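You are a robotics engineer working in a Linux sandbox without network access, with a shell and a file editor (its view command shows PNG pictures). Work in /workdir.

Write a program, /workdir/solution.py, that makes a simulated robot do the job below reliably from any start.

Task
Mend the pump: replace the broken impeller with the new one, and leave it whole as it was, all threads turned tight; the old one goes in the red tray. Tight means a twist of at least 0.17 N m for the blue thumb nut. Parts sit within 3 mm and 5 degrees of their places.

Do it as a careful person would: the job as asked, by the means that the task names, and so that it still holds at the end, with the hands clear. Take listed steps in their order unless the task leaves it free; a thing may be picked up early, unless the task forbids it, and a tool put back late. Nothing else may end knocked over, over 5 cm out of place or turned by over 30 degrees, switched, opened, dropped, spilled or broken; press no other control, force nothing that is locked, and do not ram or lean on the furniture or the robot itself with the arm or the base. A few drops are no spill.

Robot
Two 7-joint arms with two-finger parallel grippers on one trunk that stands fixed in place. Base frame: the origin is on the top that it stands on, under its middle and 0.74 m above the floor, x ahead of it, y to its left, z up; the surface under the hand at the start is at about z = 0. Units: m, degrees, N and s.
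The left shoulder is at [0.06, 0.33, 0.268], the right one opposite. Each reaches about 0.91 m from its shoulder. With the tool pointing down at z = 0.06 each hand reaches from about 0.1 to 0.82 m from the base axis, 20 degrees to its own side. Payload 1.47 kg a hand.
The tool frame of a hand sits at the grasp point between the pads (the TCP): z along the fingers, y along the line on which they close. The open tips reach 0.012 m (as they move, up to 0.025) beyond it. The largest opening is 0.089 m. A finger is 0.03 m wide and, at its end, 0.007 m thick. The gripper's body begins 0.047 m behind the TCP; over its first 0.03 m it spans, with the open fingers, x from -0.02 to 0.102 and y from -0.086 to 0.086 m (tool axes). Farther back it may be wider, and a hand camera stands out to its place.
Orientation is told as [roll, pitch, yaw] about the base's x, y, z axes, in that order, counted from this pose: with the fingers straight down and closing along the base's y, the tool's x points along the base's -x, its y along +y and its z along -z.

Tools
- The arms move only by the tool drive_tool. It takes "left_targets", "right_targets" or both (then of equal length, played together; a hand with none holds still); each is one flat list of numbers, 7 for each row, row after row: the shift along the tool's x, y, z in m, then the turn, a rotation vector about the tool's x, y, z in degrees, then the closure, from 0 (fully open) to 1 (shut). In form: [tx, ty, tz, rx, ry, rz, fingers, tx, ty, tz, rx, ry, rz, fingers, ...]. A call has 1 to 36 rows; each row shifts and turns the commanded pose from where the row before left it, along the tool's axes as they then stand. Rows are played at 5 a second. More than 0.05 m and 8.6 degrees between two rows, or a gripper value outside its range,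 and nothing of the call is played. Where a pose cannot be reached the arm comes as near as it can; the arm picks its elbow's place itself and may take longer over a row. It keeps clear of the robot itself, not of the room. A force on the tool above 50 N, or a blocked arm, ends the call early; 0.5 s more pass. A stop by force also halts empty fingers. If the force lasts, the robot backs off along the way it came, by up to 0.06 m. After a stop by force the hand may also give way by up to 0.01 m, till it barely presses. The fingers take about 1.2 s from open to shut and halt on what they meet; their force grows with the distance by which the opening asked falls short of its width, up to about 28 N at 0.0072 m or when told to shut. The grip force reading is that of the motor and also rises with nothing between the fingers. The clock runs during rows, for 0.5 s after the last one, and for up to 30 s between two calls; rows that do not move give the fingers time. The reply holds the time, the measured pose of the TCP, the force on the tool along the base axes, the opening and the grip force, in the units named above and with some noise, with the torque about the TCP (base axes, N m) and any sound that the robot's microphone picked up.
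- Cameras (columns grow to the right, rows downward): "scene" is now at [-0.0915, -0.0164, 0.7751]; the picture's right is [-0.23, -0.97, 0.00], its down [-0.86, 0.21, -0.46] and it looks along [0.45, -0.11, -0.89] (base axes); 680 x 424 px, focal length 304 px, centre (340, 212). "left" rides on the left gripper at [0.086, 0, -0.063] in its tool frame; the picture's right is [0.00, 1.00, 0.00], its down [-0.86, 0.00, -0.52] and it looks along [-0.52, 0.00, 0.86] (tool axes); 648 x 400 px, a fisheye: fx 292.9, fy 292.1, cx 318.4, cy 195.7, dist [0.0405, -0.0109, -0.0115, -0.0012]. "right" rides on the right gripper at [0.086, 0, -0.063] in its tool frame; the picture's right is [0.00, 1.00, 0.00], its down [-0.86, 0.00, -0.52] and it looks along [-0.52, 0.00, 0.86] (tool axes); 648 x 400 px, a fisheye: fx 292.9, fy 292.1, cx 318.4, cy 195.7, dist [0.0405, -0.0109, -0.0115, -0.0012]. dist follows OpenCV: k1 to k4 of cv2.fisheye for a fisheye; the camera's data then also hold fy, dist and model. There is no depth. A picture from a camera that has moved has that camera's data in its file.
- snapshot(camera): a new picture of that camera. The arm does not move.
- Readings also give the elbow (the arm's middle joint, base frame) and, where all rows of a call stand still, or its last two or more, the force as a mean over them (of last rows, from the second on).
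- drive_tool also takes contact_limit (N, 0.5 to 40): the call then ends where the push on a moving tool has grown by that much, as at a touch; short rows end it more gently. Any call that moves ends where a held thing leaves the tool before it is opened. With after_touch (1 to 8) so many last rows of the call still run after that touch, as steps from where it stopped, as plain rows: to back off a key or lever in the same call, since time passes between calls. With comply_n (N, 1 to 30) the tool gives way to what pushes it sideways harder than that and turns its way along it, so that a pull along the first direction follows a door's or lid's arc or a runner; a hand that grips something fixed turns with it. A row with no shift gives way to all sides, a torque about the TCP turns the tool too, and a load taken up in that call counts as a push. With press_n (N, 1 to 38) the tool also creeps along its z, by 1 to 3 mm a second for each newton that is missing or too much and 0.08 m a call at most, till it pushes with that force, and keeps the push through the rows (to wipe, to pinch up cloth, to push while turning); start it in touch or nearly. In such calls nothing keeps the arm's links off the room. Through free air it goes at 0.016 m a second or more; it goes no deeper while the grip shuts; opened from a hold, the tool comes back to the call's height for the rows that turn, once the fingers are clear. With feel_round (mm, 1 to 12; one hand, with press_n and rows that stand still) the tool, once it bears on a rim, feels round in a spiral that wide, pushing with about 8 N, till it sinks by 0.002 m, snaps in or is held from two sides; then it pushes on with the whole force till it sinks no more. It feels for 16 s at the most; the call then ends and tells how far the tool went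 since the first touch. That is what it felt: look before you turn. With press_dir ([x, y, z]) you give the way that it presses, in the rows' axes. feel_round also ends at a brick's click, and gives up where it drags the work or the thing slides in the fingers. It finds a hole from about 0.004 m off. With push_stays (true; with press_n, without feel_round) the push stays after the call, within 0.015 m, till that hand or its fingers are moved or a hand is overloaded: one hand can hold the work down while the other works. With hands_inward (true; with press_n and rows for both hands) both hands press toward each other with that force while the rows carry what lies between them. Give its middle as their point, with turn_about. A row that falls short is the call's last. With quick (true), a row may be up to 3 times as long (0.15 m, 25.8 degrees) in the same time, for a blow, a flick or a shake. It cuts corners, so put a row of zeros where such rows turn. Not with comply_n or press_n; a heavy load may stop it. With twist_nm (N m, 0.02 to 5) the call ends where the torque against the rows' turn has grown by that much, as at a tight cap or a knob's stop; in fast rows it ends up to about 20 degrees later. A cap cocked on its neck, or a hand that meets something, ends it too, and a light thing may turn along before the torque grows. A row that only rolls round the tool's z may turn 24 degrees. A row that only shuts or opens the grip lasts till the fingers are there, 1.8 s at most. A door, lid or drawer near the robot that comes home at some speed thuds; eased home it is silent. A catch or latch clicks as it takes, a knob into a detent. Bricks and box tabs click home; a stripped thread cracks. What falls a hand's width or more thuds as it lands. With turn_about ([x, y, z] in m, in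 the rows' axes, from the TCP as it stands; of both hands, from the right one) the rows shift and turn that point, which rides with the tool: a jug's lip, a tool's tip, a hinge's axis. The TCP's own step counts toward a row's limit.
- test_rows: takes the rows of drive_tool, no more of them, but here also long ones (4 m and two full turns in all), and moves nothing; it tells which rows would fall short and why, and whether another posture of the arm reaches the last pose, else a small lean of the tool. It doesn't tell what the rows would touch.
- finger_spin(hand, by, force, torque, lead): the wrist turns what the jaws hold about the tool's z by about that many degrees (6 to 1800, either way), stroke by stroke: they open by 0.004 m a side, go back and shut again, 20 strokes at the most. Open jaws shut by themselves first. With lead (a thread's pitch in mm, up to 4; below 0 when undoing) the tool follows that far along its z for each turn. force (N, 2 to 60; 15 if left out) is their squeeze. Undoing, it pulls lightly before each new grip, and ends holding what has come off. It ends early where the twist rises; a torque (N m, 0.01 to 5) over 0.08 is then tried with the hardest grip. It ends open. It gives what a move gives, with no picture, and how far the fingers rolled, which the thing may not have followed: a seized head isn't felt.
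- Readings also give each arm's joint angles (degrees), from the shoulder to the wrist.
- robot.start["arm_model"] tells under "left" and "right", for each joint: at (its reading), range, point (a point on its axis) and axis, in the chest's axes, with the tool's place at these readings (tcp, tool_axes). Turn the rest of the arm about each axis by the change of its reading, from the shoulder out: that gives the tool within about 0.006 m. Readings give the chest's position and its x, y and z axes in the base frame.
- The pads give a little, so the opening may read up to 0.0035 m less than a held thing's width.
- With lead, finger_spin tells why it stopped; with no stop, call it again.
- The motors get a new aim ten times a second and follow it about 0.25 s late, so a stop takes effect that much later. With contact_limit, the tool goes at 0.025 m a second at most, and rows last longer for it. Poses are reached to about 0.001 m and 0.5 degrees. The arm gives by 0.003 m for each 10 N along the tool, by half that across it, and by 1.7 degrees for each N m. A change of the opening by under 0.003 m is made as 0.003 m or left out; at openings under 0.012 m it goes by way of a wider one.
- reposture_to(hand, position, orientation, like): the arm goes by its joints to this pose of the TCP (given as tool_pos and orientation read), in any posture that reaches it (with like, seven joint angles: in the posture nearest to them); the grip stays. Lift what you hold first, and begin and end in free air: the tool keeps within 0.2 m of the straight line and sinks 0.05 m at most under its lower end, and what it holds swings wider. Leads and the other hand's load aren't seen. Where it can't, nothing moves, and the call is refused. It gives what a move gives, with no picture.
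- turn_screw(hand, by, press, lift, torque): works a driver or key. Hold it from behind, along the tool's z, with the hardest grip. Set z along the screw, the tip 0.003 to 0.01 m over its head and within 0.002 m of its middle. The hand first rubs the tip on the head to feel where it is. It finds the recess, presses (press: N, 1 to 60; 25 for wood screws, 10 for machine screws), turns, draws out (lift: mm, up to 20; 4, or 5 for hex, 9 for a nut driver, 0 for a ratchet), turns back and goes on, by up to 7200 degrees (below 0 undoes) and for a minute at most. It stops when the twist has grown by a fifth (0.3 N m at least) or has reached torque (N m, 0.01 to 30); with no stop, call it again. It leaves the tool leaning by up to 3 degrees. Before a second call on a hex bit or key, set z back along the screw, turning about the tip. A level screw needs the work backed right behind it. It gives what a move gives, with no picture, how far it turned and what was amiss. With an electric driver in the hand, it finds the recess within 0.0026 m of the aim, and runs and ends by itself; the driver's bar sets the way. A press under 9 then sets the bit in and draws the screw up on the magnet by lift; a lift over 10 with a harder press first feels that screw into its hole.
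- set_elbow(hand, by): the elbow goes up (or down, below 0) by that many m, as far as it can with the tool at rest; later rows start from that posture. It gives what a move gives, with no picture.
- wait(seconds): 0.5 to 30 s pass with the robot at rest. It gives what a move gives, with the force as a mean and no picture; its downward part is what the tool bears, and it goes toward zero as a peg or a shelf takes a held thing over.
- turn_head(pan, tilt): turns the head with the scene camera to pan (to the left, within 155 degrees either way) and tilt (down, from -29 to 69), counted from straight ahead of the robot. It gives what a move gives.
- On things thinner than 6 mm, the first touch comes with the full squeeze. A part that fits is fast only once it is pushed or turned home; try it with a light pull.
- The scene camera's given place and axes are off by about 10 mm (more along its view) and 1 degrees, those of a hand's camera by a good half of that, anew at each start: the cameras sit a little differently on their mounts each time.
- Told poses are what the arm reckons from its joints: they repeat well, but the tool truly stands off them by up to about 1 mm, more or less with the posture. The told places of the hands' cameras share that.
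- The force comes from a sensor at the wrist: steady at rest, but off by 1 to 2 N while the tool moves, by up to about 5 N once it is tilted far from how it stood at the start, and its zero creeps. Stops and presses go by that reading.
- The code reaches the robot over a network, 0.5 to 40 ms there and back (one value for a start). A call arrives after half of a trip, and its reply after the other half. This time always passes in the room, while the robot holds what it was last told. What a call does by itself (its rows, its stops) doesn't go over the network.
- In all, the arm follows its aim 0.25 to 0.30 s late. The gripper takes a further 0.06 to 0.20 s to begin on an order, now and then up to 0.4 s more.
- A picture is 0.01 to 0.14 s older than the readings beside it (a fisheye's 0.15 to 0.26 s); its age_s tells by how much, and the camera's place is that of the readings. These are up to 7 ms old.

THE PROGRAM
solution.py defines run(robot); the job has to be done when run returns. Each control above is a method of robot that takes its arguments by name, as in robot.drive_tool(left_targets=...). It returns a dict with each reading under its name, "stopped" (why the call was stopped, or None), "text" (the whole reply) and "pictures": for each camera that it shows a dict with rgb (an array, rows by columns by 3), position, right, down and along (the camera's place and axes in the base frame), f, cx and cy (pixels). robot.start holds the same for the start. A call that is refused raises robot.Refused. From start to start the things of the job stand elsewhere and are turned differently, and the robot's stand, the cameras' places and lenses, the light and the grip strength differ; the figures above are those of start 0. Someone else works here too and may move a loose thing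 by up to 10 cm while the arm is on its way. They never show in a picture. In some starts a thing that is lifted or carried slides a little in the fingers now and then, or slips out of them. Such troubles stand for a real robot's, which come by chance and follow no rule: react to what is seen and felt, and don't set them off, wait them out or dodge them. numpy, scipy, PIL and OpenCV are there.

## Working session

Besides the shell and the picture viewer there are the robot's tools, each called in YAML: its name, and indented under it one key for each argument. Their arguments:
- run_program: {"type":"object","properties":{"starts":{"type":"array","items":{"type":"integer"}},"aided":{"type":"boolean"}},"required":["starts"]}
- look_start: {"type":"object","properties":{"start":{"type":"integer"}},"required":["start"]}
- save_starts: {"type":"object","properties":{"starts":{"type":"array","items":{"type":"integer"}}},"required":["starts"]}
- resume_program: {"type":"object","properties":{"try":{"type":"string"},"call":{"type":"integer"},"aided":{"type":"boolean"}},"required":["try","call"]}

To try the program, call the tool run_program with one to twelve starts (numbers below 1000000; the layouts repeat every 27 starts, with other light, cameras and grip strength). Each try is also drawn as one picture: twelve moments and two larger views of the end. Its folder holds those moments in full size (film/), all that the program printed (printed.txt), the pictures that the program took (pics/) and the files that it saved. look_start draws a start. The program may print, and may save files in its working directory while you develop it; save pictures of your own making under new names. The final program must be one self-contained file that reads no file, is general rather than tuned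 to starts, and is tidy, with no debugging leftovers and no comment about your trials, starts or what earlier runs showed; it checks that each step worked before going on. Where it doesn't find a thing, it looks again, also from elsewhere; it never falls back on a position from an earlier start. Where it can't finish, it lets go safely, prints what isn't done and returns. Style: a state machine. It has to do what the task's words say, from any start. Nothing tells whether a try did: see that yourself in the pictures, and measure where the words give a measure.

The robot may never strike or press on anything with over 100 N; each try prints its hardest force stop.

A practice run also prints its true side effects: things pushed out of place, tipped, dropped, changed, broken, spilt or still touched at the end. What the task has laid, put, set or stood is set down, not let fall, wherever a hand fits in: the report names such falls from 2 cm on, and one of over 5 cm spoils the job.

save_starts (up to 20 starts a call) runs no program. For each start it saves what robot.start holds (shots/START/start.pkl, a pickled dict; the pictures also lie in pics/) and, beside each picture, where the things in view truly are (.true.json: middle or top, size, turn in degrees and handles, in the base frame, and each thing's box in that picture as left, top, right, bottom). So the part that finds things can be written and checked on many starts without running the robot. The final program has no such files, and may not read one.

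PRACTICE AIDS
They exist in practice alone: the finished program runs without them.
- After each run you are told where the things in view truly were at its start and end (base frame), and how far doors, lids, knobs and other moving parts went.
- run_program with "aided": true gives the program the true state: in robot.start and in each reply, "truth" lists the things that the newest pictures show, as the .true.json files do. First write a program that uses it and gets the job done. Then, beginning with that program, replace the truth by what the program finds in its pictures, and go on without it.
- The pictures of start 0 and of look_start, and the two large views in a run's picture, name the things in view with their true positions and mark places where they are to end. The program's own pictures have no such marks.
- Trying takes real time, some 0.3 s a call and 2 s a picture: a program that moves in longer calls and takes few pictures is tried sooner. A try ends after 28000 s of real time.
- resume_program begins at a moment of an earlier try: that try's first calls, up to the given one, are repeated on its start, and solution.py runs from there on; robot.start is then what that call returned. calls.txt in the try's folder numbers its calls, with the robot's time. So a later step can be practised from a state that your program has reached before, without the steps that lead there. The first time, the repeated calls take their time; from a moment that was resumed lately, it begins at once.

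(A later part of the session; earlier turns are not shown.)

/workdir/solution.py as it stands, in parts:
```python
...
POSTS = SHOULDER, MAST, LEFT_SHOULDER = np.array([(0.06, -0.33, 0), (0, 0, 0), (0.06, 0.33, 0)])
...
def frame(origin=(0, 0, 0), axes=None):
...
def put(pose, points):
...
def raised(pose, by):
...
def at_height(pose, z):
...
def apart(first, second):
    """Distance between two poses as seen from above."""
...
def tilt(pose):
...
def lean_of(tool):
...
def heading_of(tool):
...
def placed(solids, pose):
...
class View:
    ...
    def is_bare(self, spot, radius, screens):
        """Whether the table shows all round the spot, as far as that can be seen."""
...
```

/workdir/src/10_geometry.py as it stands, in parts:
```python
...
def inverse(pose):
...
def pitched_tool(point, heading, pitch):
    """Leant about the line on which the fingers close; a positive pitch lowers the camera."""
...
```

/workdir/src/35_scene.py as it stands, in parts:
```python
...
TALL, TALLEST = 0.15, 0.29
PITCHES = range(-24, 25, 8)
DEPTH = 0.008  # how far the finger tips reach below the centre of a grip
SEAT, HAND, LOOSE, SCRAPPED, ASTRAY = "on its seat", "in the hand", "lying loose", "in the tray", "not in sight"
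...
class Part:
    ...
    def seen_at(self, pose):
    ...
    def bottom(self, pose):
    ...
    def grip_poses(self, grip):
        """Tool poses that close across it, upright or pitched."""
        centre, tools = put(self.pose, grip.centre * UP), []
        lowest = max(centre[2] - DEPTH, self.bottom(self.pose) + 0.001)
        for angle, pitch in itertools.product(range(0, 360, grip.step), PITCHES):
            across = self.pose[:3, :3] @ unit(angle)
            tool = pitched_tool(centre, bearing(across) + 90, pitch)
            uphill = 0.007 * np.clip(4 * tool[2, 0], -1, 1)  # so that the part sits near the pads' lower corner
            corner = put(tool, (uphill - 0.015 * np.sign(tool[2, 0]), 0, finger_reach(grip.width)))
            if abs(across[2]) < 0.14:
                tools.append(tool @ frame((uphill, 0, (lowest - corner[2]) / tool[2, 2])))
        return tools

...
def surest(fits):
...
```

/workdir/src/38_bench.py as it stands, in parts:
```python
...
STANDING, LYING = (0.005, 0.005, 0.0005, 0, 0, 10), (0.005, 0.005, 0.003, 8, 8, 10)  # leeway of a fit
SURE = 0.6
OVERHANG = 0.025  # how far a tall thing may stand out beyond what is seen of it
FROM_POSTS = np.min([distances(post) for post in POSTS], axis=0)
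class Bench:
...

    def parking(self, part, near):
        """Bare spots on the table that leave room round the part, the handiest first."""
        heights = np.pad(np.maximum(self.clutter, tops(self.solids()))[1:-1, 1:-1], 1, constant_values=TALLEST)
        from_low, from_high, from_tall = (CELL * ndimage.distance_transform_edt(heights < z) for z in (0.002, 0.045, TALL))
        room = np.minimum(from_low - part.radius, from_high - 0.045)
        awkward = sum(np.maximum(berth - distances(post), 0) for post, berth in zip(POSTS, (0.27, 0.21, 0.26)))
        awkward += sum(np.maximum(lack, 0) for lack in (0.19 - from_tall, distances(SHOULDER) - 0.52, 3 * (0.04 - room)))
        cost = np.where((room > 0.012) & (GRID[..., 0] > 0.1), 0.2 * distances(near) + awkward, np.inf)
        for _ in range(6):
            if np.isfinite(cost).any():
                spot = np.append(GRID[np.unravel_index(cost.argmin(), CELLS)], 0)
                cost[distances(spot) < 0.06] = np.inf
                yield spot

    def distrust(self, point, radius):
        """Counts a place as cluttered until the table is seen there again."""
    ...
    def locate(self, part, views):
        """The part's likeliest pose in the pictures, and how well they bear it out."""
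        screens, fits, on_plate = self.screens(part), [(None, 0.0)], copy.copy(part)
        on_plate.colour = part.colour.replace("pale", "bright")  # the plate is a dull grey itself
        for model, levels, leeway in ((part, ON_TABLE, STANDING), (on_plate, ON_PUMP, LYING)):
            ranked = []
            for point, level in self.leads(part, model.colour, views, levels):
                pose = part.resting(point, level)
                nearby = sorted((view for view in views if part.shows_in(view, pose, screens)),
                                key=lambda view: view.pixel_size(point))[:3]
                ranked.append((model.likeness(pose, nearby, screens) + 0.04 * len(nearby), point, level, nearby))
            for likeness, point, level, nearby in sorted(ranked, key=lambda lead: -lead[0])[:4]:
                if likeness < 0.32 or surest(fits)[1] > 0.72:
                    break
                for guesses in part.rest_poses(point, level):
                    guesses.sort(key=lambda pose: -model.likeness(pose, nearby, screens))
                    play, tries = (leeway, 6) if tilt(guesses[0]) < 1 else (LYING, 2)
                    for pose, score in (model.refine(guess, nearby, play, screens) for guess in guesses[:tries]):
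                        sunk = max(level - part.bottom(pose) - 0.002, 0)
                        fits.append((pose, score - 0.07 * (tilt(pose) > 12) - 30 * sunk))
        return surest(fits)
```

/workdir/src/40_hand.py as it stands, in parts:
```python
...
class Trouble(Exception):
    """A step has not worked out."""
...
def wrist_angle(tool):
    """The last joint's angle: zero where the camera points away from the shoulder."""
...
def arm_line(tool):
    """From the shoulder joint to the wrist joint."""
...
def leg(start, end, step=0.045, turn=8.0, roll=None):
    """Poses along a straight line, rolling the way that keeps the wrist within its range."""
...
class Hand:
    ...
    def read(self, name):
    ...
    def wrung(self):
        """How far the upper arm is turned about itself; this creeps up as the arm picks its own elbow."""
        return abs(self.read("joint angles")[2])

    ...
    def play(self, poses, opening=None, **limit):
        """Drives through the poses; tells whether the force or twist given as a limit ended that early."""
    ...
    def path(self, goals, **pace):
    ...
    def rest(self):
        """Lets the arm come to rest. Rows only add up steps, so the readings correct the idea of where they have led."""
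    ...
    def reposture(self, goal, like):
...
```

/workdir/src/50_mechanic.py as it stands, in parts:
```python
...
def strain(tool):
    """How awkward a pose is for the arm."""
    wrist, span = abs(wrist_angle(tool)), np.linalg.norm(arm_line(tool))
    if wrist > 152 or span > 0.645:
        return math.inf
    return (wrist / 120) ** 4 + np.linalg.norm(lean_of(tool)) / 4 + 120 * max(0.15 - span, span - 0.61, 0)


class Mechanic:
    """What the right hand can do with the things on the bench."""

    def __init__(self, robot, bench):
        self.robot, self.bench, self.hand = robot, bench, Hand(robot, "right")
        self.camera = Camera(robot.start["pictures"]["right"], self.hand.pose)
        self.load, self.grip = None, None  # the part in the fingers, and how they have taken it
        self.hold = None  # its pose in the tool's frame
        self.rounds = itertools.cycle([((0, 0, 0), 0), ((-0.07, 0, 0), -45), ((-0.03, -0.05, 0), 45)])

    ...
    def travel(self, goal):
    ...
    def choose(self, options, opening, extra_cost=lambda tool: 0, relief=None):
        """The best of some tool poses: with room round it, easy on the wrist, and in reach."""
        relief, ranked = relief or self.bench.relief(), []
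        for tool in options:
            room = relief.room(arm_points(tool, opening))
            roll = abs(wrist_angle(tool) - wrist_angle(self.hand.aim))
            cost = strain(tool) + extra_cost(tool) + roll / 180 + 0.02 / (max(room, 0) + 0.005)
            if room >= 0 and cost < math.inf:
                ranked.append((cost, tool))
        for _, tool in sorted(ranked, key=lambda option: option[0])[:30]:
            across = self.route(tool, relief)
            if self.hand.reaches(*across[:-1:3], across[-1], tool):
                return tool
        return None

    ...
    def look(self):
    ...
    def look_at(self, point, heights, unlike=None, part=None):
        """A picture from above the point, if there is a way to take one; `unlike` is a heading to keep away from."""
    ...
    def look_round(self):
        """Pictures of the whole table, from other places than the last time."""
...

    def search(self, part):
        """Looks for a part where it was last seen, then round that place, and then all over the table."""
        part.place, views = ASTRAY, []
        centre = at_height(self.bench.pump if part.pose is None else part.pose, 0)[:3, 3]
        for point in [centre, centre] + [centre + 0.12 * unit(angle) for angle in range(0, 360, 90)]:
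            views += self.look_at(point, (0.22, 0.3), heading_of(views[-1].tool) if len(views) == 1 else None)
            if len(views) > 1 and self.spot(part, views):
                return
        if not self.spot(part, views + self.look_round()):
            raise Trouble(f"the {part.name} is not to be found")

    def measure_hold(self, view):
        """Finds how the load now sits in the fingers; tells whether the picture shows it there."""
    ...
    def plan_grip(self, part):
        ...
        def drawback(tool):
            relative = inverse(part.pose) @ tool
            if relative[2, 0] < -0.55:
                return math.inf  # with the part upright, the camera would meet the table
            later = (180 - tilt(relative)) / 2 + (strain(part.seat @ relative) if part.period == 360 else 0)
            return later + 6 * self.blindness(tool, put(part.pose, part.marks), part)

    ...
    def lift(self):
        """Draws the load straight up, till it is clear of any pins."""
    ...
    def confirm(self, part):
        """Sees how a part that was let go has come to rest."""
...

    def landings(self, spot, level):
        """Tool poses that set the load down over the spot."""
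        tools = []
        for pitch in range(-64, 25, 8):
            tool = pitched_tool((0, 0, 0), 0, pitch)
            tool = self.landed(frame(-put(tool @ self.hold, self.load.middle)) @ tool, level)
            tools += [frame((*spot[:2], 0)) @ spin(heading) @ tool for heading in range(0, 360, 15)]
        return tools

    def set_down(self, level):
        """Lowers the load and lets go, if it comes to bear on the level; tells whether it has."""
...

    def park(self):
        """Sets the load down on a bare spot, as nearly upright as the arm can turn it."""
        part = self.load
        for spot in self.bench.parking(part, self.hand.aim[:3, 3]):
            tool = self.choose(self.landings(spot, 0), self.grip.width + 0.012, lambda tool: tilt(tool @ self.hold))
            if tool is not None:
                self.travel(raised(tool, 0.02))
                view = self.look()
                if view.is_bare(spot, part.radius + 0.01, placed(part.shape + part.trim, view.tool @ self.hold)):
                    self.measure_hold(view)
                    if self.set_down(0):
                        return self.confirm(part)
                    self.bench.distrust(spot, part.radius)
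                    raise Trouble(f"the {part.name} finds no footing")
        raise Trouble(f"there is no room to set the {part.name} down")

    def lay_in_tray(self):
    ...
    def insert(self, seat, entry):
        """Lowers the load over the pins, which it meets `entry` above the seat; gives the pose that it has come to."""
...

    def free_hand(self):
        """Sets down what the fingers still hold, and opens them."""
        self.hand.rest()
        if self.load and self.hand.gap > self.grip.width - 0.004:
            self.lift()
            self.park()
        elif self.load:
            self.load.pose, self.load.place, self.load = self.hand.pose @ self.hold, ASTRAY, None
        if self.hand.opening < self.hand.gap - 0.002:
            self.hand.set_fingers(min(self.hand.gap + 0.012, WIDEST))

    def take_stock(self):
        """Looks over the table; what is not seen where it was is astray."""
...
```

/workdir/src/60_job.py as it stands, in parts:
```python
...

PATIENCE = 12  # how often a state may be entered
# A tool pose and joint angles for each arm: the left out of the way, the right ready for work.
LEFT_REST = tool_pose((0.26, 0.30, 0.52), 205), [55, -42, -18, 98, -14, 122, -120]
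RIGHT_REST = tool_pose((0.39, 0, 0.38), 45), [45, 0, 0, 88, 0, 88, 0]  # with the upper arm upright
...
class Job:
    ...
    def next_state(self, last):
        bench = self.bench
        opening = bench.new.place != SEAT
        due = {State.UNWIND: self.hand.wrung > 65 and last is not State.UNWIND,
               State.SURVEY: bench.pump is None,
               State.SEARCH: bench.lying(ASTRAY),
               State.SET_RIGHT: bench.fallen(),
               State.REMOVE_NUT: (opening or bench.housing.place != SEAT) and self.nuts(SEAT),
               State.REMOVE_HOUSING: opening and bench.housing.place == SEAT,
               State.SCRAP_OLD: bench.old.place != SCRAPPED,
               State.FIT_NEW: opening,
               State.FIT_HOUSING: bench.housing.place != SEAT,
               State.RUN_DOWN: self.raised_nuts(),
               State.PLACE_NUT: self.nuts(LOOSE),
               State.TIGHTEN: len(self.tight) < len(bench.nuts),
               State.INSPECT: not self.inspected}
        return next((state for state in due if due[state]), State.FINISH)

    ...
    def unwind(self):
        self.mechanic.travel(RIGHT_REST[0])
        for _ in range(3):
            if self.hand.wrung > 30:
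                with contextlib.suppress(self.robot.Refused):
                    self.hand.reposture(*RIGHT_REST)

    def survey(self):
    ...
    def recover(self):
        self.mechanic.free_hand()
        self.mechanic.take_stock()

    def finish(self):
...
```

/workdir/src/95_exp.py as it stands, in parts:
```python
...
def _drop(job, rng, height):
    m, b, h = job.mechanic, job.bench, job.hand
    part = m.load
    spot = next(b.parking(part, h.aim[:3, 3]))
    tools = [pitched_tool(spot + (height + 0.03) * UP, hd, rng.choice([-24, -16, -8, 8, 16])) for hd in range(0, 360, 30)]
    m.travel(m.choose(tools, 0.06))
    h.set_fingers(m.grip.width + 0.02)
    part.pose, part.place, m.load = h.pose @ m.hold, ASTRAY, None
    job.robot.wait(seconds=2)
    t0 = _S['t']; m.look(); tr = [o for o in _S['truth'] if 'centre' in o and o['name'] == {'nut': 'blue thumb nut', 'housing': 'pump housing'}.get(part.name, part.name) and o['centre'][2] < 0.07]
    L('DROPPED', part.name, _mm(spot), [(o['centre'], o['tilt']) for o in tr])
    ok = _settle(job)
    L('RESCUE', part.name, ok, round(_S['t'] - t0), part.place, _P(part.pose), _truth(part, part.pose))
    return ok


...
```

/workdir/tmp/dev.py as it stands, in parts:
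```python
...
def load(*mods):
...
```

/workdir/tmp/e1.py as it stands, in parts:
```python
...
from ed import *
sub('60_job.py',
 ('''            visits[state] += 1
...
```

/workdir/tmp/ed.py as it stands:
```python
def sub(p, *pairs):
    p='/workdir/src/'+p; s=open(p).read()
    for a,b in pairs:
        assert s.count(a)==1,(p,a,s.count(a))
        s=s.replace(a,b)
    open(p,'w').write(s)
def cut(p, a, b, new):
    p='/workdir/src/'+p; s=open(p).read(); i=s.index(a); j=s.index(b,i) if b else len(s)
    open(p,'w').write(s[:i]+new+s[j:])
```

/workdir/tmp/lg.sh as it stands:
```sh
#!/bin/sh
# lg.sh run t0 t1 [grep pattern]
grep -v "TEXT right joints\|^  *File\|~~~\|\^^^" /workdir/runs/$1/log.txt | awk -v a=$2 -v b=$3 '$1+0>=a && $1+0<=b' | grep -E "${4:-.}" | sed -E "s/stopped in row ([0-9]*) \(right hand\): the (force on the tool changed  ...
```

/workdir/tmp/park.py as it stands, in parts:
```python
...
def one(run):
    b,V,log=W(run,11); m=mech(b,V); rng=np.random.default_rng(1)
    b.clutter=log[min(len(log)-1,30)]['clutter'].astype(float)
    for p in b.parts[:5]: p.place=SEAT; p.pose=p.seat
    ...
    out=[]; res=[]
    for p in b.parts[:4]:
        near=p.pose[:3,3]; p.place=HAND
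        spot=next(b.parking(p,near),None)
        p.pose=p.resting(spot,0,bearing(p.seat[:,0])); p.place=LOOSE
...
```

```bash
cd /workdir; sh tmp/lg.sh 032_start135 660 800 | cut -c1-150 | head -70
```

```text
 662.3 #477 d11 {c5.0} [254.5,-142.9,31.9] [0.2,-11.4,-94.1] F [-0.4,-0.4,0.1] Tz 0.0 gap 0.0409 J [-35,-20,-22] 
 663.4 look 86 [254.6,-142.8,32.1] w-42 lean[-11.4,0.6]
 663.4 recognise nut n1 0.86 [254.4,-153.1,12.9] yaw-121.1 tilt92.1 err[-0.3,-0.7,-0.3] tt90 ty-2
 665.9 #480 d1 [254.6,-142.9,32.0] [0.2,-11.4,-94.1] F [-0.3,-0.6,0.0] Tz -0.01 gap 0.0241 J [-35,-20,-22] 
 665.9 take nut [-5.8,-0.0,21.0]
 666.9 #481 d2 {c12} [254.7,-142.7,40.5] [0.3,-11.3,-94.1] F [-0.6,-0.7,0.1] Tz -0.01 gap 0.0241 J [-34,-21,-21] 
 666.9 choose [252.9,-159.8,25.0] w-34 lean[61.8,-16.6]
 671.9 #483 d14 [252.9,-159.2,45.0] [0.0,64.0,-105.1] F [-0.5,0.5,-1.5] Tz -0.04 gap 0.0241 J [-146,-141,1] 
 672.8 #484 set_e 0 {'hand': 'right','by': 0.3} [253.0,-159.2,45.0] [0.0,64.0,-105.1] F [-0.7,0.2,-1.6] Tz -0.05 gap 0.0241 J [-146,-141,1] 
 673.8 look 87 [253.0,-159.2,45.0] w-33 lean[61.8,-16.7]
 673.8 measure_hold nut 0.91 [-6.1,-0.1,21.3] tilt15.6 yaw-13.4 err[-0.3,-0.3,-0.6] tt15 ty-31
 676.6 #487 d10 {c3.5} [252.7,-158.8,24.8] [0.0,64.0,-105.1] F [-0.1,0.2,-0.3] Tz -0.01 gap 0.0241 J [-150,-142,-1] STOP10 as was asked; the commanded
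 677.8 #488 d1 [252.4,-159.8,24.6] [0.0,64.0,-105.1] F [-0.4,0.4,-1.6] Tz -0.02 gap 0.0363 J [-150,-142,-1] 
 678.6 #489 d1 [252.8,-159.7,60.1] [0.0,63.8,-105.1] F [-0.6,0.3,-1.5] Tz -0.05 gap 0.0363 J [-144,-138,1] 
 678.6 release lying loose
 678.6 choose [256.9,-142.9,220.0] w-31 lean[0.0,-0.0]
 681.7 #491 d11 [256.8,-143.2,219.7] [0.3,0.1,-105.1] F [-0.3,-0.2,-0.1] Tz 0.0 gap 0.0363 J [22,-176,144] 
 682.8 look 88 [256.9,-143.3,220.0] w-31 lean[0.1,-0.3]
 682.8 choose [256.9,-142.9,220.0] w29 lean[0.0,-0.0]
 685.7 #495 d10 [256.8,-143.4,219.6] [-0.2,0.2,-165.0] F [0.0,-0.2,-0.4] Tz 0.0 gap 0.0363 J [62,-154,175] 
 686.6 #496 set_e 0 {'hand': 'right','by': 0.3} [256.9,-143.4,219.7] [-0.2,0.2,-164.9] F [-0.2,-0.2,-0.2] Tz 0.0 gap 0.0363 J [62,-154,175] 
 687.6 look 89 [256.9,-143.4,219.7] w28 lean[0.2,-0.1]
 687.6 locate nut n2 0.84 [259.0,-141.6,0.1] yaw10.0 tilt0.0 err[0.0,-0.6,-0.4] tt0 ty-30
 687.6 next_state -> REMOVE_NUT call 498
 687.6 choose [259.0,-141.6,27.3] w33 lean[0.0,-0.0]
 691.8 #500 d1 [256.9,-143.4,219.7] [-0.2,0.2,-164.9] F [0.1,-0.1,-0.3] Tz 0.0 gap 0.0403 J [62,-154,175] 
 691.8 choose [259.0,-141.6,77.3] w-32 lean[0.0,-0.0]
 694.5 #502 d10 [258.3,-142.6,77.3] [0.1,-0.2,-105.0] F [-0.3,-0.4,0.0] Tz 0.0 gap 0.0403 J [101,-150,114] 
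 695.5 #503 set_e 0 {'hand': 'right','by': 0.3} [258.6,-141.5,77.3] [0.1,-0.1,-105.0] F [-0.3,-0.3,0.2] Tz 0.0 gap 0.0403 J [108,-156,122] 
 696.6 look 90 [258.5,-141.6,77.2] w-31 lean[-0.2,-0.0]
 696.6 recognise nut n1 0.87 [259.4,-141.7,0.1] yaw10.0 tilt0.0 err[0.4,-0.7,-0.4] tt0 ty-30
 699.7 #506 d11 [259.4,-142.4,77.7] [0.1,-0.1,-170.0] F [-0.2,-0.4,-0.1] Tz 0.0 gap 0.0403 J [89,-130,158] 
 700.8 #507 set_e 0 {'hand': 'right','by': 0.3} [259.0,-141.9,77.1] [0.0,-0.1,-169.9] F [-0.2,-0.2,-0.3] Tz 0.0 gap 0.0403 J [97,-143,172] 
 701.8 look 91 [259.0,-142.0,77.1] w33 lean[-0.1,0.1]
 701.8 recognise nut n2 0.86 [259.4,-141.6,0.3] yaw-0.0 tilt0.0 err[0.4,-0.6,-0.2] tt0 ty-30
 703.4 #510 d2 [259.3,-141.7,78.2] [-0.2,0.0,179.8] F [-0.1,-0.1,-0.3] Tz 0.0 gap 0.0403 J [91,-134,172] 
 706.2 #511 d11 {c5.0} [259.4,-141.5,28.1] [-0.1,0.0,179.9] F [-0.3,-0.4,-0.2] Tz 0.0 gap 0.0403 J [99,-118,156] 
 707.2 look 92 [259.4,-141.5,28.0] w43 lean[0.2,-0.0]
 707.2 recognise nut n1 0.85 [260.0,-141.5,1.0] yaw10.0 tilt0.0 err[1.0,-0.5,0.5] tt0 ty-30
 709.6 #514 d1 [259.4,-141.5,28.0] [-0.2,0.0,179.9] F [0.0,-0.5,-0.3] Tz 0.0 gap 0.0248 J [99,-118,156] 
 709.6 take nut [0.0,0.0,27.7]
 710.6 #515 d2 {c12} [258.9,-141.7,35.9] [-0.2,0.0,180.0] F [0.1,-0.3,-0.4] Tz -0.01 gap 0.0248 J [97,-119,158] 
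 710.6 test_rows right hand would fall short: row 3,4 (row 3: the arm would meet the robot's body; short by 0.013 m and 10.0 d
 710.6 choose [257.5,-142.5,115.0] w-16 lean[-6.9,4.0]
 713.6 #518 d11 [257.7,-142.9,115.1] [-0.3,-8.0,-120.0] F [-0.2,-0.3,-0.2] Tz -0.01 gap 0.0248 J [96,-148,127] 
 714.8 #519 set_e 0 {'hand': 'right','by': 0.3} [257.7,-143.0,115.0] [-0.3,-8.0,-120.1] F [-0.2,-0.6,-0.2] Tz -0.01 gap 0.0248 J [117,-166,148] 
 716.0 #520 d1 [257.7,-143.0,114.9] [-0.3,-8.0,-120.1] F [-0.1,-0.5,0.0] Tz -0.01 gap 0.0439 J [117,-166,148] 
 719.6 look 93 [257.7,-143.0,115.0] w-16 lean[-6.8,4.3]
 719.6 DROPPED nut [257.5,-142.5,0.0] [([0.186,-0.235,0.008],0)]
 724.2 #525 d14 [290.3,-379.4,360.6] [0.2,0.0,-134.7] F [-0.2,-0.4,-0.6] Tz 0.0 gap 0.0439 J [23,-173,111] 
 725.2 look 94 [290.2,-379.1,360.5] w-57 lean[-0.2,-0.2]
 728.0 #528 d10 [289.8,-139.6,360.5] [-0.2,-0.2,-135.2] F [0.1,-0.2,-0.4] Tz 0.0 gap 0.0439 J [65,-159,148] 
 729.2 #529 set_e 0 {'hand': 'right','by': 0.3} [290.0,-140.0,360.5] [-0.3,-0.1,-135.2] F [0.1,-0.4,-0.3] Tz 0.0 gap 0.0439 J [57,-171,163] 
 730.3 look 95 [289.8,-140.0,360.5] w-5 lean[0.1,0.2]
 732.9 #532 d9 [229.3,60.4,359.6] [0.1,-0.1,-94.7] F [0.0,-0.3,-0.4] Tz -0.01 gap 0.0439 J [125,-156,143] 
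 734.0 #533 set_e 0 {'hand': 'right','by': 0.3} [229.3,60.1,359.9] [0.1,0.0,-94.8] F [0.1,-0.5,-0.4] Tz 0.0 gap 0.0439 J [139,-163,148] 
 735.0 look 96 [229.3,60.1,359.7] w-19 lean[-0.1,-0.1]
 735.0 recognise new impeller n3 0.89 [351.9,-229.7,0.4] yaw46.4 tilt0.0 err[-0.1,-0.7,-0.1] tt0 ty-42
 735.0 recognise tray n3 0.82 [317.9,-354.4,1.1] yaw95.4 tilt0.0 truth none
 735.0 next_state -> UNWIND call 535
 737.7 #536 d8 [286.4,38.1,370.7] [0.1,0.3,-108.8] F [-0.2,-0.1,-0.7] Tz -0.01 gap 0.0439 J [169,-175,164] 
 737.7 TEXT right hand out of reach,approached as far as the arm can: row 4 (row 4: joint 5,6 at its end (1 is at the shoulder); short by 0.025 m and 
 738.7 #537 d2 [229.5,60.5,363.5] [0.2,0.2,-95.2] F [0.0,-0.1,0.6] Tz 0.0 gap 0.0439 J [160,-172,156] 
 738.7 !! unwind: the arm falls short of its aim
 744.4 #539 d19 [329.5,-430.0,360.8] [0.0,0.1,135.0] F [0.1,-0.1,-0.2] Tz 0.0 gap 0.0439 J [60,-150,164] 
 745.4 #540 set_e 0 {'hand': 'right','by': 0.3} [329.7,-429.9,360.8] [0.0,0.1,135.1] F [0.1,-0.2,-0.2] Tz 0.0 gap 0.0439 J [60,-156,172] 
 746.4 look 97 [329.5,-430.0,360.8] w25 lean[-0.1,-0.1]
 748.2 #543 d11 [329.2,-346.4,359.8] [0.0,0.2,135.0] F [0.0,-0.4,-0.2] Tz 0.0 gap 0.0439 J [54,-148,175] 
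 748.2 TEXT right hand out of reach,approached as far as the arm can: row 5 (row 5: joint 6,7 at its end (1 is at the shoulder); short by 0.023 m and 
 749.2 #544 d2 [329.9,-403.7,360.3] [-0.1,0.0,135.1] F [-0.2,-0.6,-0.1] Tz 0.0 gap 0.0439 J [58,-150,168] 
```

```bash
cd /workdir; python3 - <<'EOF'
import sys; sys.path.insert(0,'tmp')
from ed import *
sub('35_scene.py',
("""        for angle, pitch in itertools.product(range(0, 360, grip.step), PITCHES):
""","""        for angle, pitch in itertools.product(range(0, 360, grip.step), PITCHES[:-2] if self.tumbled else PITCHES):
"""),
("""            uphill = 0.007 * np.clip(4 * tool[2, 0], -1, 1)  # so that the part sits near the pads' lower corner
""","""            # The part is to sit near the corner of the pads that will be the lower one when it is set down.
            uphill = 0.006 if self.tumbled else 0.007 * np.clip(4 * tool[2, 0], -1, 1)
"""))
sub('38_bench.py',
('''    def parking(self, part, near):
        """Bare spots on the table that leave room round the part, the handiest first."""''',
'''    def parking(self, part, near, reach):
        """Bare spots that leave room round the part, the handiest first; `reach` is their least distance from the shoulder."""'''),
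("""zip(POSTS, (0.27, 0.21, 0.26)))""","""zip(POSTS, (reach, 0.21, 0.26)))"""),
("for _ in range(6):\n            if np.isfinite(cost).any():","for _ in range(10):\n            if np.isfinite(cost).any():"))
sub('40_hand.py',
('''        """How far the upper arm is turned about itself; this creeps up as the arm picks its own elbow."""
        return abs(self.read("joint angles")[2])''',
'''        """How far the upper arm or the forearm is turned about itself; this creeps up as the arm picks its own elbow."""
        joints = np.abs(self.read("joint angles"))
        return max(joints[2], joints[4] - 35)'''))
sub('50_mechanic.py',
('''    wrist, span = abs(wrist_angle(tool)), np.linalg.norm(arm_line(tool))
    if wrist > 152 or span > 0.645:
        return math.inf
    return (wrist / 120) ** 4 + np.linalg.norm(lean_of(tool)) / 4 +''',
'''    wrist, span, lean = abs(wrist_angle(tool)), np.linalg.norm(arm_line(tool)), np.linalg.norm(lean_of(tool))
    flips = lean > 36 and (wrist > 30 or apart(tool, frame(SHOULDER)) < 0.41)
    if wrist > 152 or span > 0.645 or flips:
        return math.inf
    return (wrist / 120) ** 4 + lean / 4 +'''),
('''        for tool in options:
            room = relief''','''        for tool in (tool for tool in options if strain(tool) < math.inf):
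            room = relief'''),
('''            if len(views) > 1 and self.spot(part, views):
                return
        if not self.spot(part, views + self.look_round()):
''','''            if len(views) > 1 and self.follow_up(part, views):
                return
        if not self.follow_up(part, views + self.look_round()):
'''),
('''    def search(self, part):
''','''    def follow_up(self, part, views):
        """The same, but a doubtful find is first looked at from close by, which adds to the pictures."""
        pose, score = self.bench.locate(part, views)
        if score > PLAIN:
            part.seen_at(pose)
        elif score > 0.45:
            point, heights = put(pose, part.middle), (0.09, 0.15, 0.22)
            views += self.look_at(point, heights)
            views += self.look_at(point, heights, heading_of(self.hand.aim))
            self.spot(part, views)
        return part.place != ASTRAY

    def search(self, part):
'''),
('''    def landings(self, spot, level):
        """Tool poses that set the load down over the spot."""
        tools = []
        for pitch in range(-64, 25, 8):
''','''    def landings(self, spot, level, pitches=PITCHES):
        """Tool poses that set the load down over the spot."""
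        tools = []
        for pitch in pitches:
'''),
('''    def park(self):
        """Sets the load down on a bare spot, as nearly upright as the arm can turn it."""
        part = self.load
        for spot in self.bench.parking(part, self.hand.aim[:3, 3]):
            tool = self.choose(self.landings(spot, 0), self.grip.width + 0.012, lambda tool: tilt(tool @ self.hold))
            if tool is not None:
                self.travel(raised(tool, 0.02))
                view = self.look()
                if view.is_bare(spot, part.radius + 0.01, placed(part.shape + part.trim, view.tool @ self.hold)):
                    self.measure_hold(view)
                    if self.set_down(0):
                        return self.confirm(part)
                    self.bench.distrust(spot, part.radius)
                    raise Trouble(f"the {part.name} finds no footing")
        raise Trouble(f"there is no room to set the {part.name} down")
''','''    def berths(self):
        """Bare spots, each with the tool pose that sets the load down there as nearly upright as the arm can turn it."""
        part, near = self.load, self.hand.aim[:3, 3]
        steep = [((-64, -56, -48, -40), 0.45)] if tilt(self.hand.aim @ self.hold) > 35 else []
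        for pitches, reach in [*steep, (PITCHES, 0.27)]:
            for spot in self.bench.parking(part, near, reach):
                tool = self.choose(self.landings(spot, 0, pitches), self.grip.width + 0.012,
                                   lambda tool: tilt(tool @ self.hold) + 500 * part.bottom(tool @ self.hold))
                if tool is not None:
                    yield spot, tool

    def park(self):
        part = self.load
        for spot, tool in self.berths():
            self.travel(raised(tool, 0.02))
            view = self.look()
            if view.is_bare(spot, part.radius + 0.01, placed(part.shape + part.trim, view.tool @ self.hold)):
                self.measure_hold(view)
                if self.set_down(0):
                    return self.confirm(part)
                self.bench.distrust(spot, part.radius)
                raise Trouble(f"the {part.name} finds no footing")
        raise Trouble(f"there is no room to set the {part.name} down")
'''),
('''    def free_hand(self):
        """Sets down what the fingers still hold, and opens them."""
        self.hand.rest()
        if self.load and self.hand.gap > self.grip.width - 0.004:
            self.lift()
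            self.park()
        elif self.load:
            self.load.pose, self.load.place, self.load = self.hand.pose @ self.hold, ASTRAY, None
        if self.hand.opening < self.hand.gap - 0.002:
''','''    def come_free(self):
        """Lifts the load clear, if the fingers still have it; opens them otherwise."""
        self.hand.rest()
        if self.load and self.hand.gap < self.grip.width - 0.004:
            self.load.pose, self.load.place, self.load = self.hand.pose @ self.hold, ASTRAY, None
        if self.load:
            self.lift()
        elif self.hand.opening < self.hand.gap - 0.002:
'''))
sub('38_bench.py',("SURE = 0.6\n","SURE, PLAIN = 0.6, 0.76  # scores of a fit that will do, and of one that leaves no doubt\n"),("surest(fits)[1] > 0.72","surest(fits)[1] > PLAIN"))
sub('60_job.py',
("PATIENCE = 12  # how often a state may be entered\n","PATIENCE = 12  # how often a state may be entered\nWRUNG = 65  # degrees from which the arm is unwound\n"),
("self.hand.wrung > 65 and","self.hand.wrung > WRUNG and"),
('''        self.mechanic.travel(RIGHT_REST[0])
        for _ in range(3):
            if self.hand.wrung > 30:
                with contextlib.suppress(self.robot.Refused):
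                    self.hand.reposture(*RIGHT_REST)
''','''        hand, (rest, _) = self.hand, RIGHT_REST
        try:
            self.mechanic.travel(rest)
        except Trouble:
            hand.play(leg(hand.aim, at_height(hand.aim, rest[2, 3]), roll=0))
        for _ in range(3):
            if hand.wrung > 30:
                with contextlib.suppress(self.robot.Refused):
                    hand.reposture(*RIGHT_REST)
'''),
('''        self.mechanic.free_hand()
        self.mechanic.take_stock()
''','''        self.mechanic.come_free()
        if self.hand.wrung > WRUNG:
            self.unwind()
        if self.mechanic.load:
            self.mechanic.park()
        self.mechanic.take_stock()
'''),
('''            mechanic.free_hand()
        if mechanic.load:
''','''            mechanic.come_free()
            if mechanic.load:
                mechanic.park()
        if mechanic.load:
'''))
sub('95_exp.py',("b.parking(part, h.aim[:3, 3])","b.parking(part, h.aim[:3, 3], 0.27)"))
EOF
sed -i 's/b.parking(p,near)/b.parking(p,near,0.27)/' tmp/park.py; grep -n "parking(" tmp/*.py | head; ./build.sh; awk 'length>125' solution.py | head -12 | cut -c1-60
```

```text
tmp/park.py:35:        spot=next(b.parking(p,near,0.27),None)
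tmp/park3.py:10:        spot=next(b.parking(p,near),None)
1764 solution.py
        """Bare spots that leave room round the part, the ha
def _mm(p): return np.round(np.asarray(p)[:3, 3] * 1000, 1).
                L(f"   #{s.n} {name[:5]}", len(k.get('right_
                extra = [l for l in rep['text'].split('\n') 
    key = {'nut': 'blue thumb nut', 'housing': 'pump housing
    _pics.append(dict(pic=_S['pic'], tool=v.tool, gap=s.hand
                      pump=s.bench.pump, parts=[(p.pose, p.p
_wrap(Mechanic, 'measure_hold', lambda s, a, r: f"{s.load.na
_wrap(Mechanic, 'recognise', lambda s, a, r: f"{a[0].name} n
    _states.append(pickle.dumps(dict(t=_S['t'], state=r.name
            d = pickle.loads(b); miss = abs(d['t'] - robot.s
    t0 = _S['t']; m.look(); tr = [o for o in _S['truth'] if 
```

```bash
cd /workdir; python3 - <<'EOF'
import sys; sys.path.insert(0,'tmp')
from ed import *
sub('35_scene.py',("PITCHES = range(-24, 25, 8)\n","PITCHES, STEEP = range(-24, 25, 8), range(-64, -39, 8)  # of the tool: as a rule, and to stand a fallen part up\n"))
sub('50_mechanic.py',
('''class Mechanic:
''','''def least_tilt(hold, pitches):
    """How nearly upright a part that is held so can be turned."""
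    return min(tilt(pitched_tool((0, 0, 0), 0, pitch) @ hold) for pitch in pitches)


class Mechanic:
'''),
('''            relative = inverse(part.pose) @ tool
            if relative[2, 0] < -0.55:
                return math.inf  # with the part upright, the camera would meet the table
            later = (180 - tilt(relative)) / 2 + (strain(part.seat @ relative) if part.period == 360 else 0)
''','''            hold = inverse(tool) @ part.pose
            if part.tumbled:
                later = least_tilt(hold, [*STEEP, *PITCHES])
            else:
                later = (180 - tilt(hold)) / 2 + (strain(part.seat @ inverse(hold)) if part.period == 360 else 0)
'''),
('''        steep = [((-64, -56, -48, -40), 0.45)] if tilt(self.hand.aim @ self.hold) > 35 else []
''','''        steep = [(STEEP, 0.45)] if least_tilt(self.hold, STEEP) < least_tilt(self.hold, PITCHES) else []
'''))
sub('38_bench.py',('''        """Bare spots that leave room round the part, the handiest first; `reach` is their least distance from the shoulder."""''','''        """Bare spots with room round the part, the handiest first; they should lie `reach` from the shoulder at least."""'''))
EOF
./build.sh
```

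```text
1770 solution.py
```

run_program:
  starts: [135,137,142,146,148,150]
  aided: true

```text
start 135: the program ran to its end; ended at 3035 s after 5579 calls; force stops 0; side effects: none; picture: runs/033_start135/film.png
truly, at the start (base frame, m): new impeller middle [0.352, -0.229, 0.012], turned -42.0 degrees; pump housing middle [0.26, 0.053, 0.103], turned -90.0 degrees; blue thumb nut middle [0.26, -0.003, 0.113], turned -90.0 degrees; blue thumb nut middle [0.303, 0.08, 0.113], turned -90.0 degrees; blue thumb nut middle [0.217, 0.08, 0.113], turned -90.0 degrees; broken impeller middle [0.26, 0.05, 0.086], turned -90.0 degrees; red tray inside top [0.317, -0.353, 0.004], turned -84.0 degrees; pump leaflet middle [0.526, -0.242, 0.133], turned -98.0 degrees; red tray middle [0.317, -0.353, 0.013], turned -84.0 degrees
truly, at the end (base frame, m): new impeller middle [0.313, -0.218, 0.012], turned -12.0 degrees; pump housing middle [0.26, 0.053, 0.103], turned -90.0 degrees; blue thumb nut middle [0.047, -0.258, 0.012], turned -151.0 degrees; blue thumb nut middle [0.303, 0.08, 0.113], turned -90.0 degrees; blue thumb nut middle [0.217, 0.08, 0.113], turned -90.0 degrees; broken impeller middle [0.26, 0.05, 0.086], turned -90.0 degrees; red tray inside top [0.317, -0.353, 0.004], turned -84.0 degrees; pump leaflet middle [0.552, -0.23, 0.133], turned -93.0 degrees; red tray middle [0.317, -0.353, 0.013], turned -84.0 degrees
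Not done: nut in the tray, not on its seat; old impeller on its seat, not in the tray; new impeller lying loose, not on its seat; nut not tightened; nut not tightened; nut not tightened.
end 3034.6

start 137: the program ran to its end; ended at 485 s after 347 calls; force stops 0; side effects: none; picture: runs/033_start137/film.png
truly, at the start (base frame, m): new impeller middle [0.256, 0.027, 0.012], turned -135.0 degrees; pump housing middle [0.16, 0.003, 0.103], turned -90.0 degrees; blue thumb nut middle [0.16, -0.053, 0.113], turned -90.0 degrees; blue thumb nut middle [0.203, 0.03, 0.113], turned -90.0 degrees; blue thumb nut middle [0.117, 0.03, 0.113], turned -90.0 degrees; broken impeller middle [0.16, 0.0, 0.086], turned -90.0 degrees; red tray inside top [0.055, -0.185, 0.004], turned -106.0 degrees; pump leaflet middle [0.416, -0.276, 0.133], turned -87.0 degrees
truly, at the end (base frame, m): new impeller middle [0.359, 0.11, 0.012], turned -66.0 degrees; pump housing middle [0.16, 0.003, 0.103], turned -90.0 degrees; blue thumb nut middle [0.284, 0.132, 0.008], turned 122.0 degrees; blue thumb nut middle [0.203, 0.03, 0.113], turned -90.0 degrees; blue thumb nut middle [0.117, 0.03, 0.113], turned -90.0 degrees; broken impeller middle [0.16, 0.0, 0.086], turned -90.0 degrees; red tray inside top [0.055, -0.185, 0.004], turned -106.0 degrees; pump leaflet middle [0.416, -0.276, 0.133], turned -87.0 degrees
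Not done: nut in the tray, not on its seat; old impeller on its seat, not in the tray; new impeller in the tray, not on its seat; nut not tightened; nut not tightened; nut not tightened.
end 485.1

start 142: the program ran to its end; ended at 501 s after 339 calls; force stops 0; side effects: none; picture: runs/033_start142/film.png
truly, at the start (base frame, m): new impeller middle [0.355, -0.254, 0.012], turned 81.0 degrees; pump housing middle [0.147, -0.062, 0.103], turned -45.0 degrees; blue thumb nut middle [0.186, -0.101, 0.113], turned -45.0 degrees; blue thumb nut middle [0.158, -0.011, 0.113], turned -45.0 degrees; blue thumb nut middle [0.096, -0.073, 0.113], turned -45.0 degrees; broken impeller middle [0.148, -0.064, 0.086], turned -45.0 degrees; red tray inside top [0.403, -0.424, 0.004], turned -27.0 degrees; pump leaflet middle [0.538, -0.084, 0.133], turned -27.0 degrees; red tray middle [0.403, -0.424, 0.013], turned -27.0 degrees
truly, at the end (base frame, m): new impeller middle [0.37, -0.247, 0.012], turned -140.0 degrees; pump housing middle [0.147, -0.062, 0.103], turned -45.0 degrees; blue thumb nut middle [0.253, 0.149, 0.008], turned 65.0 degrees; blue thumb nut middle [0.158, -0.011, 0.113], turned -45.0 degrees; blue thumb nut middle [0.096, -0.073, 0.113], turned -45.0 degrees; broken impeller middle [0.148, -0.064, 0.086], turned -45.0 degrees; red tray inside top [0.403, -0.424, 0.004], turned -27.0 degrees; pump leaflet middle [0.538, -0.084, 0.133], turned -27.0 degrees
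Not done: nut lying loose, not on its seat; old impeller on its seat, not in the tray; new impeller lying loose, not on its seat; nut not tightened; nut not tightened; nut not tightened.
end 501.2

start 146: the program ran to its end; ended at 501 s after 319 calls; force stops 0; side effects: none; picture: runs/033_start146/film.png
truly, at the start (base frame, m): new impeller middle [0.32, -0.011, 0.012], turned -44.0 degrees; pump housing middle [0.26, 0.103, 0.103], turned -90.0 degrees; blue thumb nut middle [0.26, 0.047, 0.113], turned -90.0 degrees; blue thumb nut middle [0.303, 0.13, 0.113], turned -90.0 degrees; blue thumb nut middle [0.217, 0.13, 0.113], turned -90.0 degrees; red tray inside top [0.166, -0.051, 0.004], turned -117.0 degrees; pump leaflet middle [0.546, -0.148, 0.133], turned -88.0 degrees
truly, at the end (base frame, m): new impeller middle [0.274, -0.12, 0.012], turned -11.0 degrees; pump housing middle [0.26, 0.103, 0.103], turned -90.0 degrees; blue thumb nut middle [0.282, 0.001, 0.008], turned -98.0 degrees; blue thumb nut middle [0.303, 0.13, 0.113], turned -90.0 degrees; blue thumb nut middle [0.217, 0.13, 0.113], turned -90.0 degrees; red tray inside top [0.166, -0.051, 0.004], turned -117.0 degrees; pump leaflet middle [0.546, -0.148, 0.133], turned -88.0 degrees; red tray middle [0.166, -0.051, 0.013], turned -117.0 degrees
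Not done: nut in the tray, not on its seat; old impeller on its seat, not in the tray; new impeller lying loose, not on its seat; nut not tightened; nut not tightened; nut not tightened.
end 500.9

start 148: the program ran to its end; ended at 571 s after 381 calls; force stops 0; side effects: none; picture: runs/033_start148/film.png
truly, at the start (base frame, m): new impeller middle [0.249, -0.147, 0.012], turned 2.0 degrees; pump housing middle [0.21, 0.103, 0.103], turned -90.0 degrees; blue thumb nut middle [0.21, 0.047, 0.113], turned -90.0 degrees; blue thumb nut middle [0.253, 0.13, 0.113], turned -90.0 degrees; blue thumb nut middle [0.167, 0.13, 0.113], turned -90.0 degrees; red tray inside top [0.085, -0.16, 0.004], turned -125.0 degrees; pump leaflet middle [0.484, -0.016, 0.133], turned -91.0 degrees; pencil case middle [0.536, 0.525, 0.03], turned -83.0 degrees
truly, at the end (base frame, m): new impeller middle [0.215, -0.098, 0.012], turned 38.0 degrees; pump housing middle [0.21, 0.103, 0.103], turned -90.0 degrees; blue thumb nut middle [0.498, -0.376, 0.008], turned -139.0 degrees; blue thumb nut middle [0.253, 0.13, 0.113], turned -90.0 degrees; blue thumb nut middle [0.167, 0.13, 0.113], turned -90.0 degrees; red tray inside top [0.085, -0.16, 0.004], turned -125.0 degrees; pump leaflet middle [0.484, -0.016, 0.133], turned -91.0 degrees; red tray middle [0.085, -0.16, 0.013], turned -125.0 degrees
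Not done: nut lying loose, not on its seat; old impeller on its seat, not in the tray; new impeller lying loose, not on its seat; nut not tightened; nut not tightened; nut not tightened.
end 571.5

start 150: the program ran to its end; ended at 3427 s after 1472 calls; force stops 0; side effects: none; picture: runs/033_start150/film.png
truly, at the start (base frame, m): new impeller middle [0.322, -0.245, 0.012], turned 176.0 degrees; pump housing middle [0.21, 0.003, 0.103], turned -90.0 degrees; blue thumb nut middle [0.21, -0.053, 0.113], turned -90.0 degrees; blue thumb nut middle [0.253, 0.03, 0.113], turned -90.0 degrees; blue thumb nut middle [0.167, 0.03, 0.113], turned -90.0 degrees; broken impeller middle [0.21, 0.0, 0.086], turned -90.0 degrees; red tray inside top [0.083, -0.184, 0.004], turned -93.0 degrees; pump leaflet middle [0.548, -0.215, 0.133], turned -88.0 degrees; red tray middle [0.083, -0.184, 0.013], turned -93.0 degrees
truly, at the end (base frame, m): new impeller middle [0.261, -0.149, 0.012], turned -178.0 degrees; pump housing middle [0.21, 0.003, 0.103], turned -90.0 degrees; blue thumb nut middle [0.142, -0.201, 0.012], turned -99.0 degrees; blue thumb nut middle [0.253, 0.03, 0.113], turned -90.0 degrees; blue thumb nut middle [0.167, 0.03, 0.113], turned -90.0 degrees; broken impeller middle [0.21, 0.0, 0.086], turned -90.0 degrees; red tray inside top [0.083, -0.184, 0.004], turned -93.0 degrees; pump leaflet middle [0.548, -0.215, 0.133], turned -88.0 degrees
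Not done: nut in the tray, not on its seat; old impeller on its seat, not in the tray; new impeller lying loose, not on its seat; nut not tightened; nut not tightened; nut not tightened.
end 3427.2
```

```bash
cd /workdir; for r in $(ls runs | grep ^033); do echo "== $r"; grep -E "DROPPED|RESCUE|!!|Traceback" runs/$r/log.txt | cut -c1-130 | head -16; done
```

```text
== 033_start135
 155.2 DROPPED nut [232.5, -102.5, 0.0] [([0.047, -0.258, 0.012], 90)]
 236.8 !! search: the nut is not to be found
 306.1 !! set_right: there is no room to take hold of the nut
 384.5 !! search: the nut is not to be found
 463.8 !! search: the nut is not to be found
 520.6 !! search: the nut is not to be found
 592.2 !! search: the nut is not to be found
 592.2 RESCUE nut False 438 not in sight [42.7, -250.2, 13.0] yaw35.5 tilt90.5 err[-0.7, 1.2, 0.9] tt90 ty-151
 592.2 !! pick there is no room to take hold of the nut
 668.9 !! search: the nut is not to be found
 729.9 !! search: the nut is not to be found
 805.7 !! search: the nut is not to be found
 891.6 !! search: the nut is not to be found
 947.7 !! search: the nut is not to be found
1026.1 !! search: the nut is not to be found
1026.1 !! pick there is no room to take hold of the nut
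== 033_start137
 155.5 DROPPED nut [277.5, 97.5, 0.0] [([0.341, 0.066, 0.008], 0)]
 178.3 RESCUE nut True 24 lying loose [340.4, 64.7, -0.2] yaw-0.0 tilt0.0 err[-0.6, -1.3, -0.7] tt0 ty-140
 204.7 DROPPED nut [327.5, 102.5, 0.0] [([0.237, 0.102, 0.008], 0)]
 228.2 RESCUE nut True 24 lying loose [237.0, 101.0, -0.1] yaw5.0 tilt0.0 err[0.0, -1.0, -0.6] tt0 ty-164
 254.6 DROPPED nut [257.5, 117.5, 0.0] []
 394.8 !! unwind: the arm falls short of its aim
 399.8 !! unwind: the arm falls short of its aim
 399.8 !! recover: the arm falls short of its aim
 404.3 !! unwind: the arm falls short of its aim
 404.3 !! recover: the arm falls short of its aim
 408.7 !! unwind: the arm falls short of its aim
 408.7 !! recover: the arm falls short of its aim
 413.2 !! unwind: the arm falls short of its aim
 413.2 !! recover: the arm falls short of its aim
 417.6 !! unwind: the arm falls short of its aim
 417.6 !! recover: the arm falls short of its aim
== 033_start142
 153.3 DROPPED nut [187.5, 97.5, 0.0] [([0.129, 0.198, 0.008], 0)]
 175.8 RESCUE nut True 24 lying loose [127.8, 197.5, -0.1] yaw0.0 tilt0.0 err[-1.2, -0.5, -0.6] tt0 ty46
 202.9 DROPPED nut [187.5, 102.5, 0.0] [([0.31, 0.169, 0.008], 180)]
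 267.1 !! set_right: stopped in row 15 (right hand): the arm was blocked; the commanded pose is now the measured one
 271.9 !! recover: stopped in row 5 (right hand): the arm was blocked; the commanded pose is now the measured one
 276.1 !! recover: stopped in row 6 (right hand): the arm was blocked; the commanded pose is now the measured one
 280.9 !! recover: stopped in row 5 (right hand): the arm was blocked; the commanded pose is now the measured one
 285.1 !! recover: stopped in row 6 (right hand): the arm was blocked; the commanded pose is now the measured one
 289.1 !! recover: stopped in row 5 (right hand): the arm was blocked; the commanded pose is now the measured one
 289.1 RESCUE nut False 87 in the hand [309.3, 168.6, 15.8] yaw180.0 tilt179.9 err[-0.7, -0.5, 0.3] tt180 ty171
 299.4 DROPPED nut [247.5, 147.5, 0.0] [([0.26, 0.147, 0.013], 90)]
 385.2 RESCUE nut True 87 lying loose [252.4, 148.0, -0.1] yaw-10.0 tilt0.0 err[-0.6, -1.0, -0.6] tt0 ty65
 415.3 DROPPED new impeller [352.5, -252.5, 0.0] [([0.351, -0.246, 0.012], 0)]
 438.1 RESCUE new impeller True 24 lying loose [350.7, -245.5, 0.2] yaw88.1 tilt0.0 err[-0.3, 0.5, -0.3] tt0 ty178
 468.6 DROPPED new impeller [352.5, -247.5, 0.0] [([0.37, -0.247, 0.012], 0)]
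 491.6 RESCUE new impeller True 24 lying loose [369.3, -247.0, -0.2] yaw41.0 tilt0.0 err[-0.7, -0.0, -0.7] tt0 ty-140
== 033_start146
 160.4 DROPPED nut [257.5, -102.5, 0.0] [([0.281, 0.001, 0.008], 0)]
 183.8 RESCUE nut True 24 lying loose [280.3, 0.2, -0.1] yaw0.0 tilt0.0 err[-0.7, -0.8, -0.6] tt0 ty-98
 183.8 !! pick there is no room to take hold of the nut
 228.7 !! pick the nut is not where it was seen
 270.8 !! pick the nut is not where it was seen
 311.0 !! pick the nut is not where it was seen
 333.6 !! pick there is no room to take hold of the nut
 360.6 !! pick there is no room to take hold of the nut
 416.7 DROPPED new impeller [262.5, -112.5, 0.0] [([0.265, -0.118, 0.012], 0)]
 438.7 RESCUE new impeller True 23 lying loose [264.1, -118.2, -0.0] yaw9.1 tilt0.0 err[-0.9, -0.2, -0.5] tt0 ty9
 468.4 DROPPED new impeller [262.5, -117.5, 0.0] [([0.274, -0.12, 0.012], 0)]
 490.2 RESCUE new impeller True 23 lying loose [273.8, -120.6, 0.6] yaw78.4 tilt0.0 err[-0.2, -0.6, 0.1] tt0 ty-11
== 033_start148
 154.3 DROPPED nut [212.5, -52.5, 0.0] [([0.327, -0.069, 0.008], 0)]
 178.3 RESCUE nut True 25 lying loose [327.2, -69.5, -0.1] yaw-0.0 tilt0.0 err[0.2, -0.5, -0.6] tt0 ty-6
 209.2 DROPPED nut [217.5, -67.5, 0.0] [([0.194, -0.003, 0.008], 0)]
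 231.6 RESCUE nut True 24 lying loose [195.6, -2.8, 3.7] yaw0.0 tilt0.0 err[1.6, 0.2, 3.2] tt0 ty-77
 250.3 !! pick the nut is not where it was seen
 302.3 DROPPED nut [207.5, -52.5, 0.0] [([0.217, -0.19, 0.008], 180)]
 354.3 !! set_right: stopped in row 7 (right hand): the arm was blocked (forearm on something outside); the commanded pose is now 
 463.8 RESCUE nut True 162 lying loose [498.1, -375.9, -0.0] yaw-0.0 tilt0.0 err[0.1, 0.1, -0.5] tt0 ty-139
 489.6 DROPPED new impeller [217.5, -107.5, 0.0] [([0.216, -0.106, 0.012], 0)]
 511.8 RESCUE new impeller True 23 lying loose [216.1, -105.6, -0.1] yaw28.9 tilt0.0 err[0.1, 0.4, -0.6] tt0 ty29
 540.4 DROPPED new impeller [217.5, -107.5, 0.0] [([0.215, -0.098, 0.012], 0)]
 562.2 RESCUE new impeller True 23 lying loose [215.5, -98.2, 0.2] yaw37.7 tilt0.0 err[0.5, -0.2, -0.3] tt0 ty38
== 033_start150
 148.7 DROPPED nut [262.5, -147.5, 0.0] [([0.142, -0.201, 0.012], 90)]
 192.7 !! set_right: there is no room to take hold of the nut
 252.7 !! set_right: there is no room to take hold of the nut
 309.7 !! set_right: there is no room to take hold of the nut
 367.4 !! set_right: there is no room to take hold of the nut
 425.2 !! set_right: there is no room to take hold of the nut
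 482.9 !! set_right: there is no room to take hold of the nut
 482.9 RESCUE nut False 335 not in sight [148.6, -202.2, 11.8] yaw-143.5 tilt87.2 err[-0.8, 0.2, 0.2] tt90 ty-99
 482.9 !! pick there is no room to take hold of the nut
 587.3 !! set_right: there is no room to take hold of the nut
 646.3 !! set_right: there is no room to take hold of the nut
 702.5 !! set_right: there is no room to take hold of the nut
 757.1 !! set_right: there is no room to take hold of the nut
 810.3 !! set_right: there is no room to take hold of the nut
 868.1 !! set_right: there is no room to take hold of the nut
 868.1 !! pick there is no room to take hold of the nut
```

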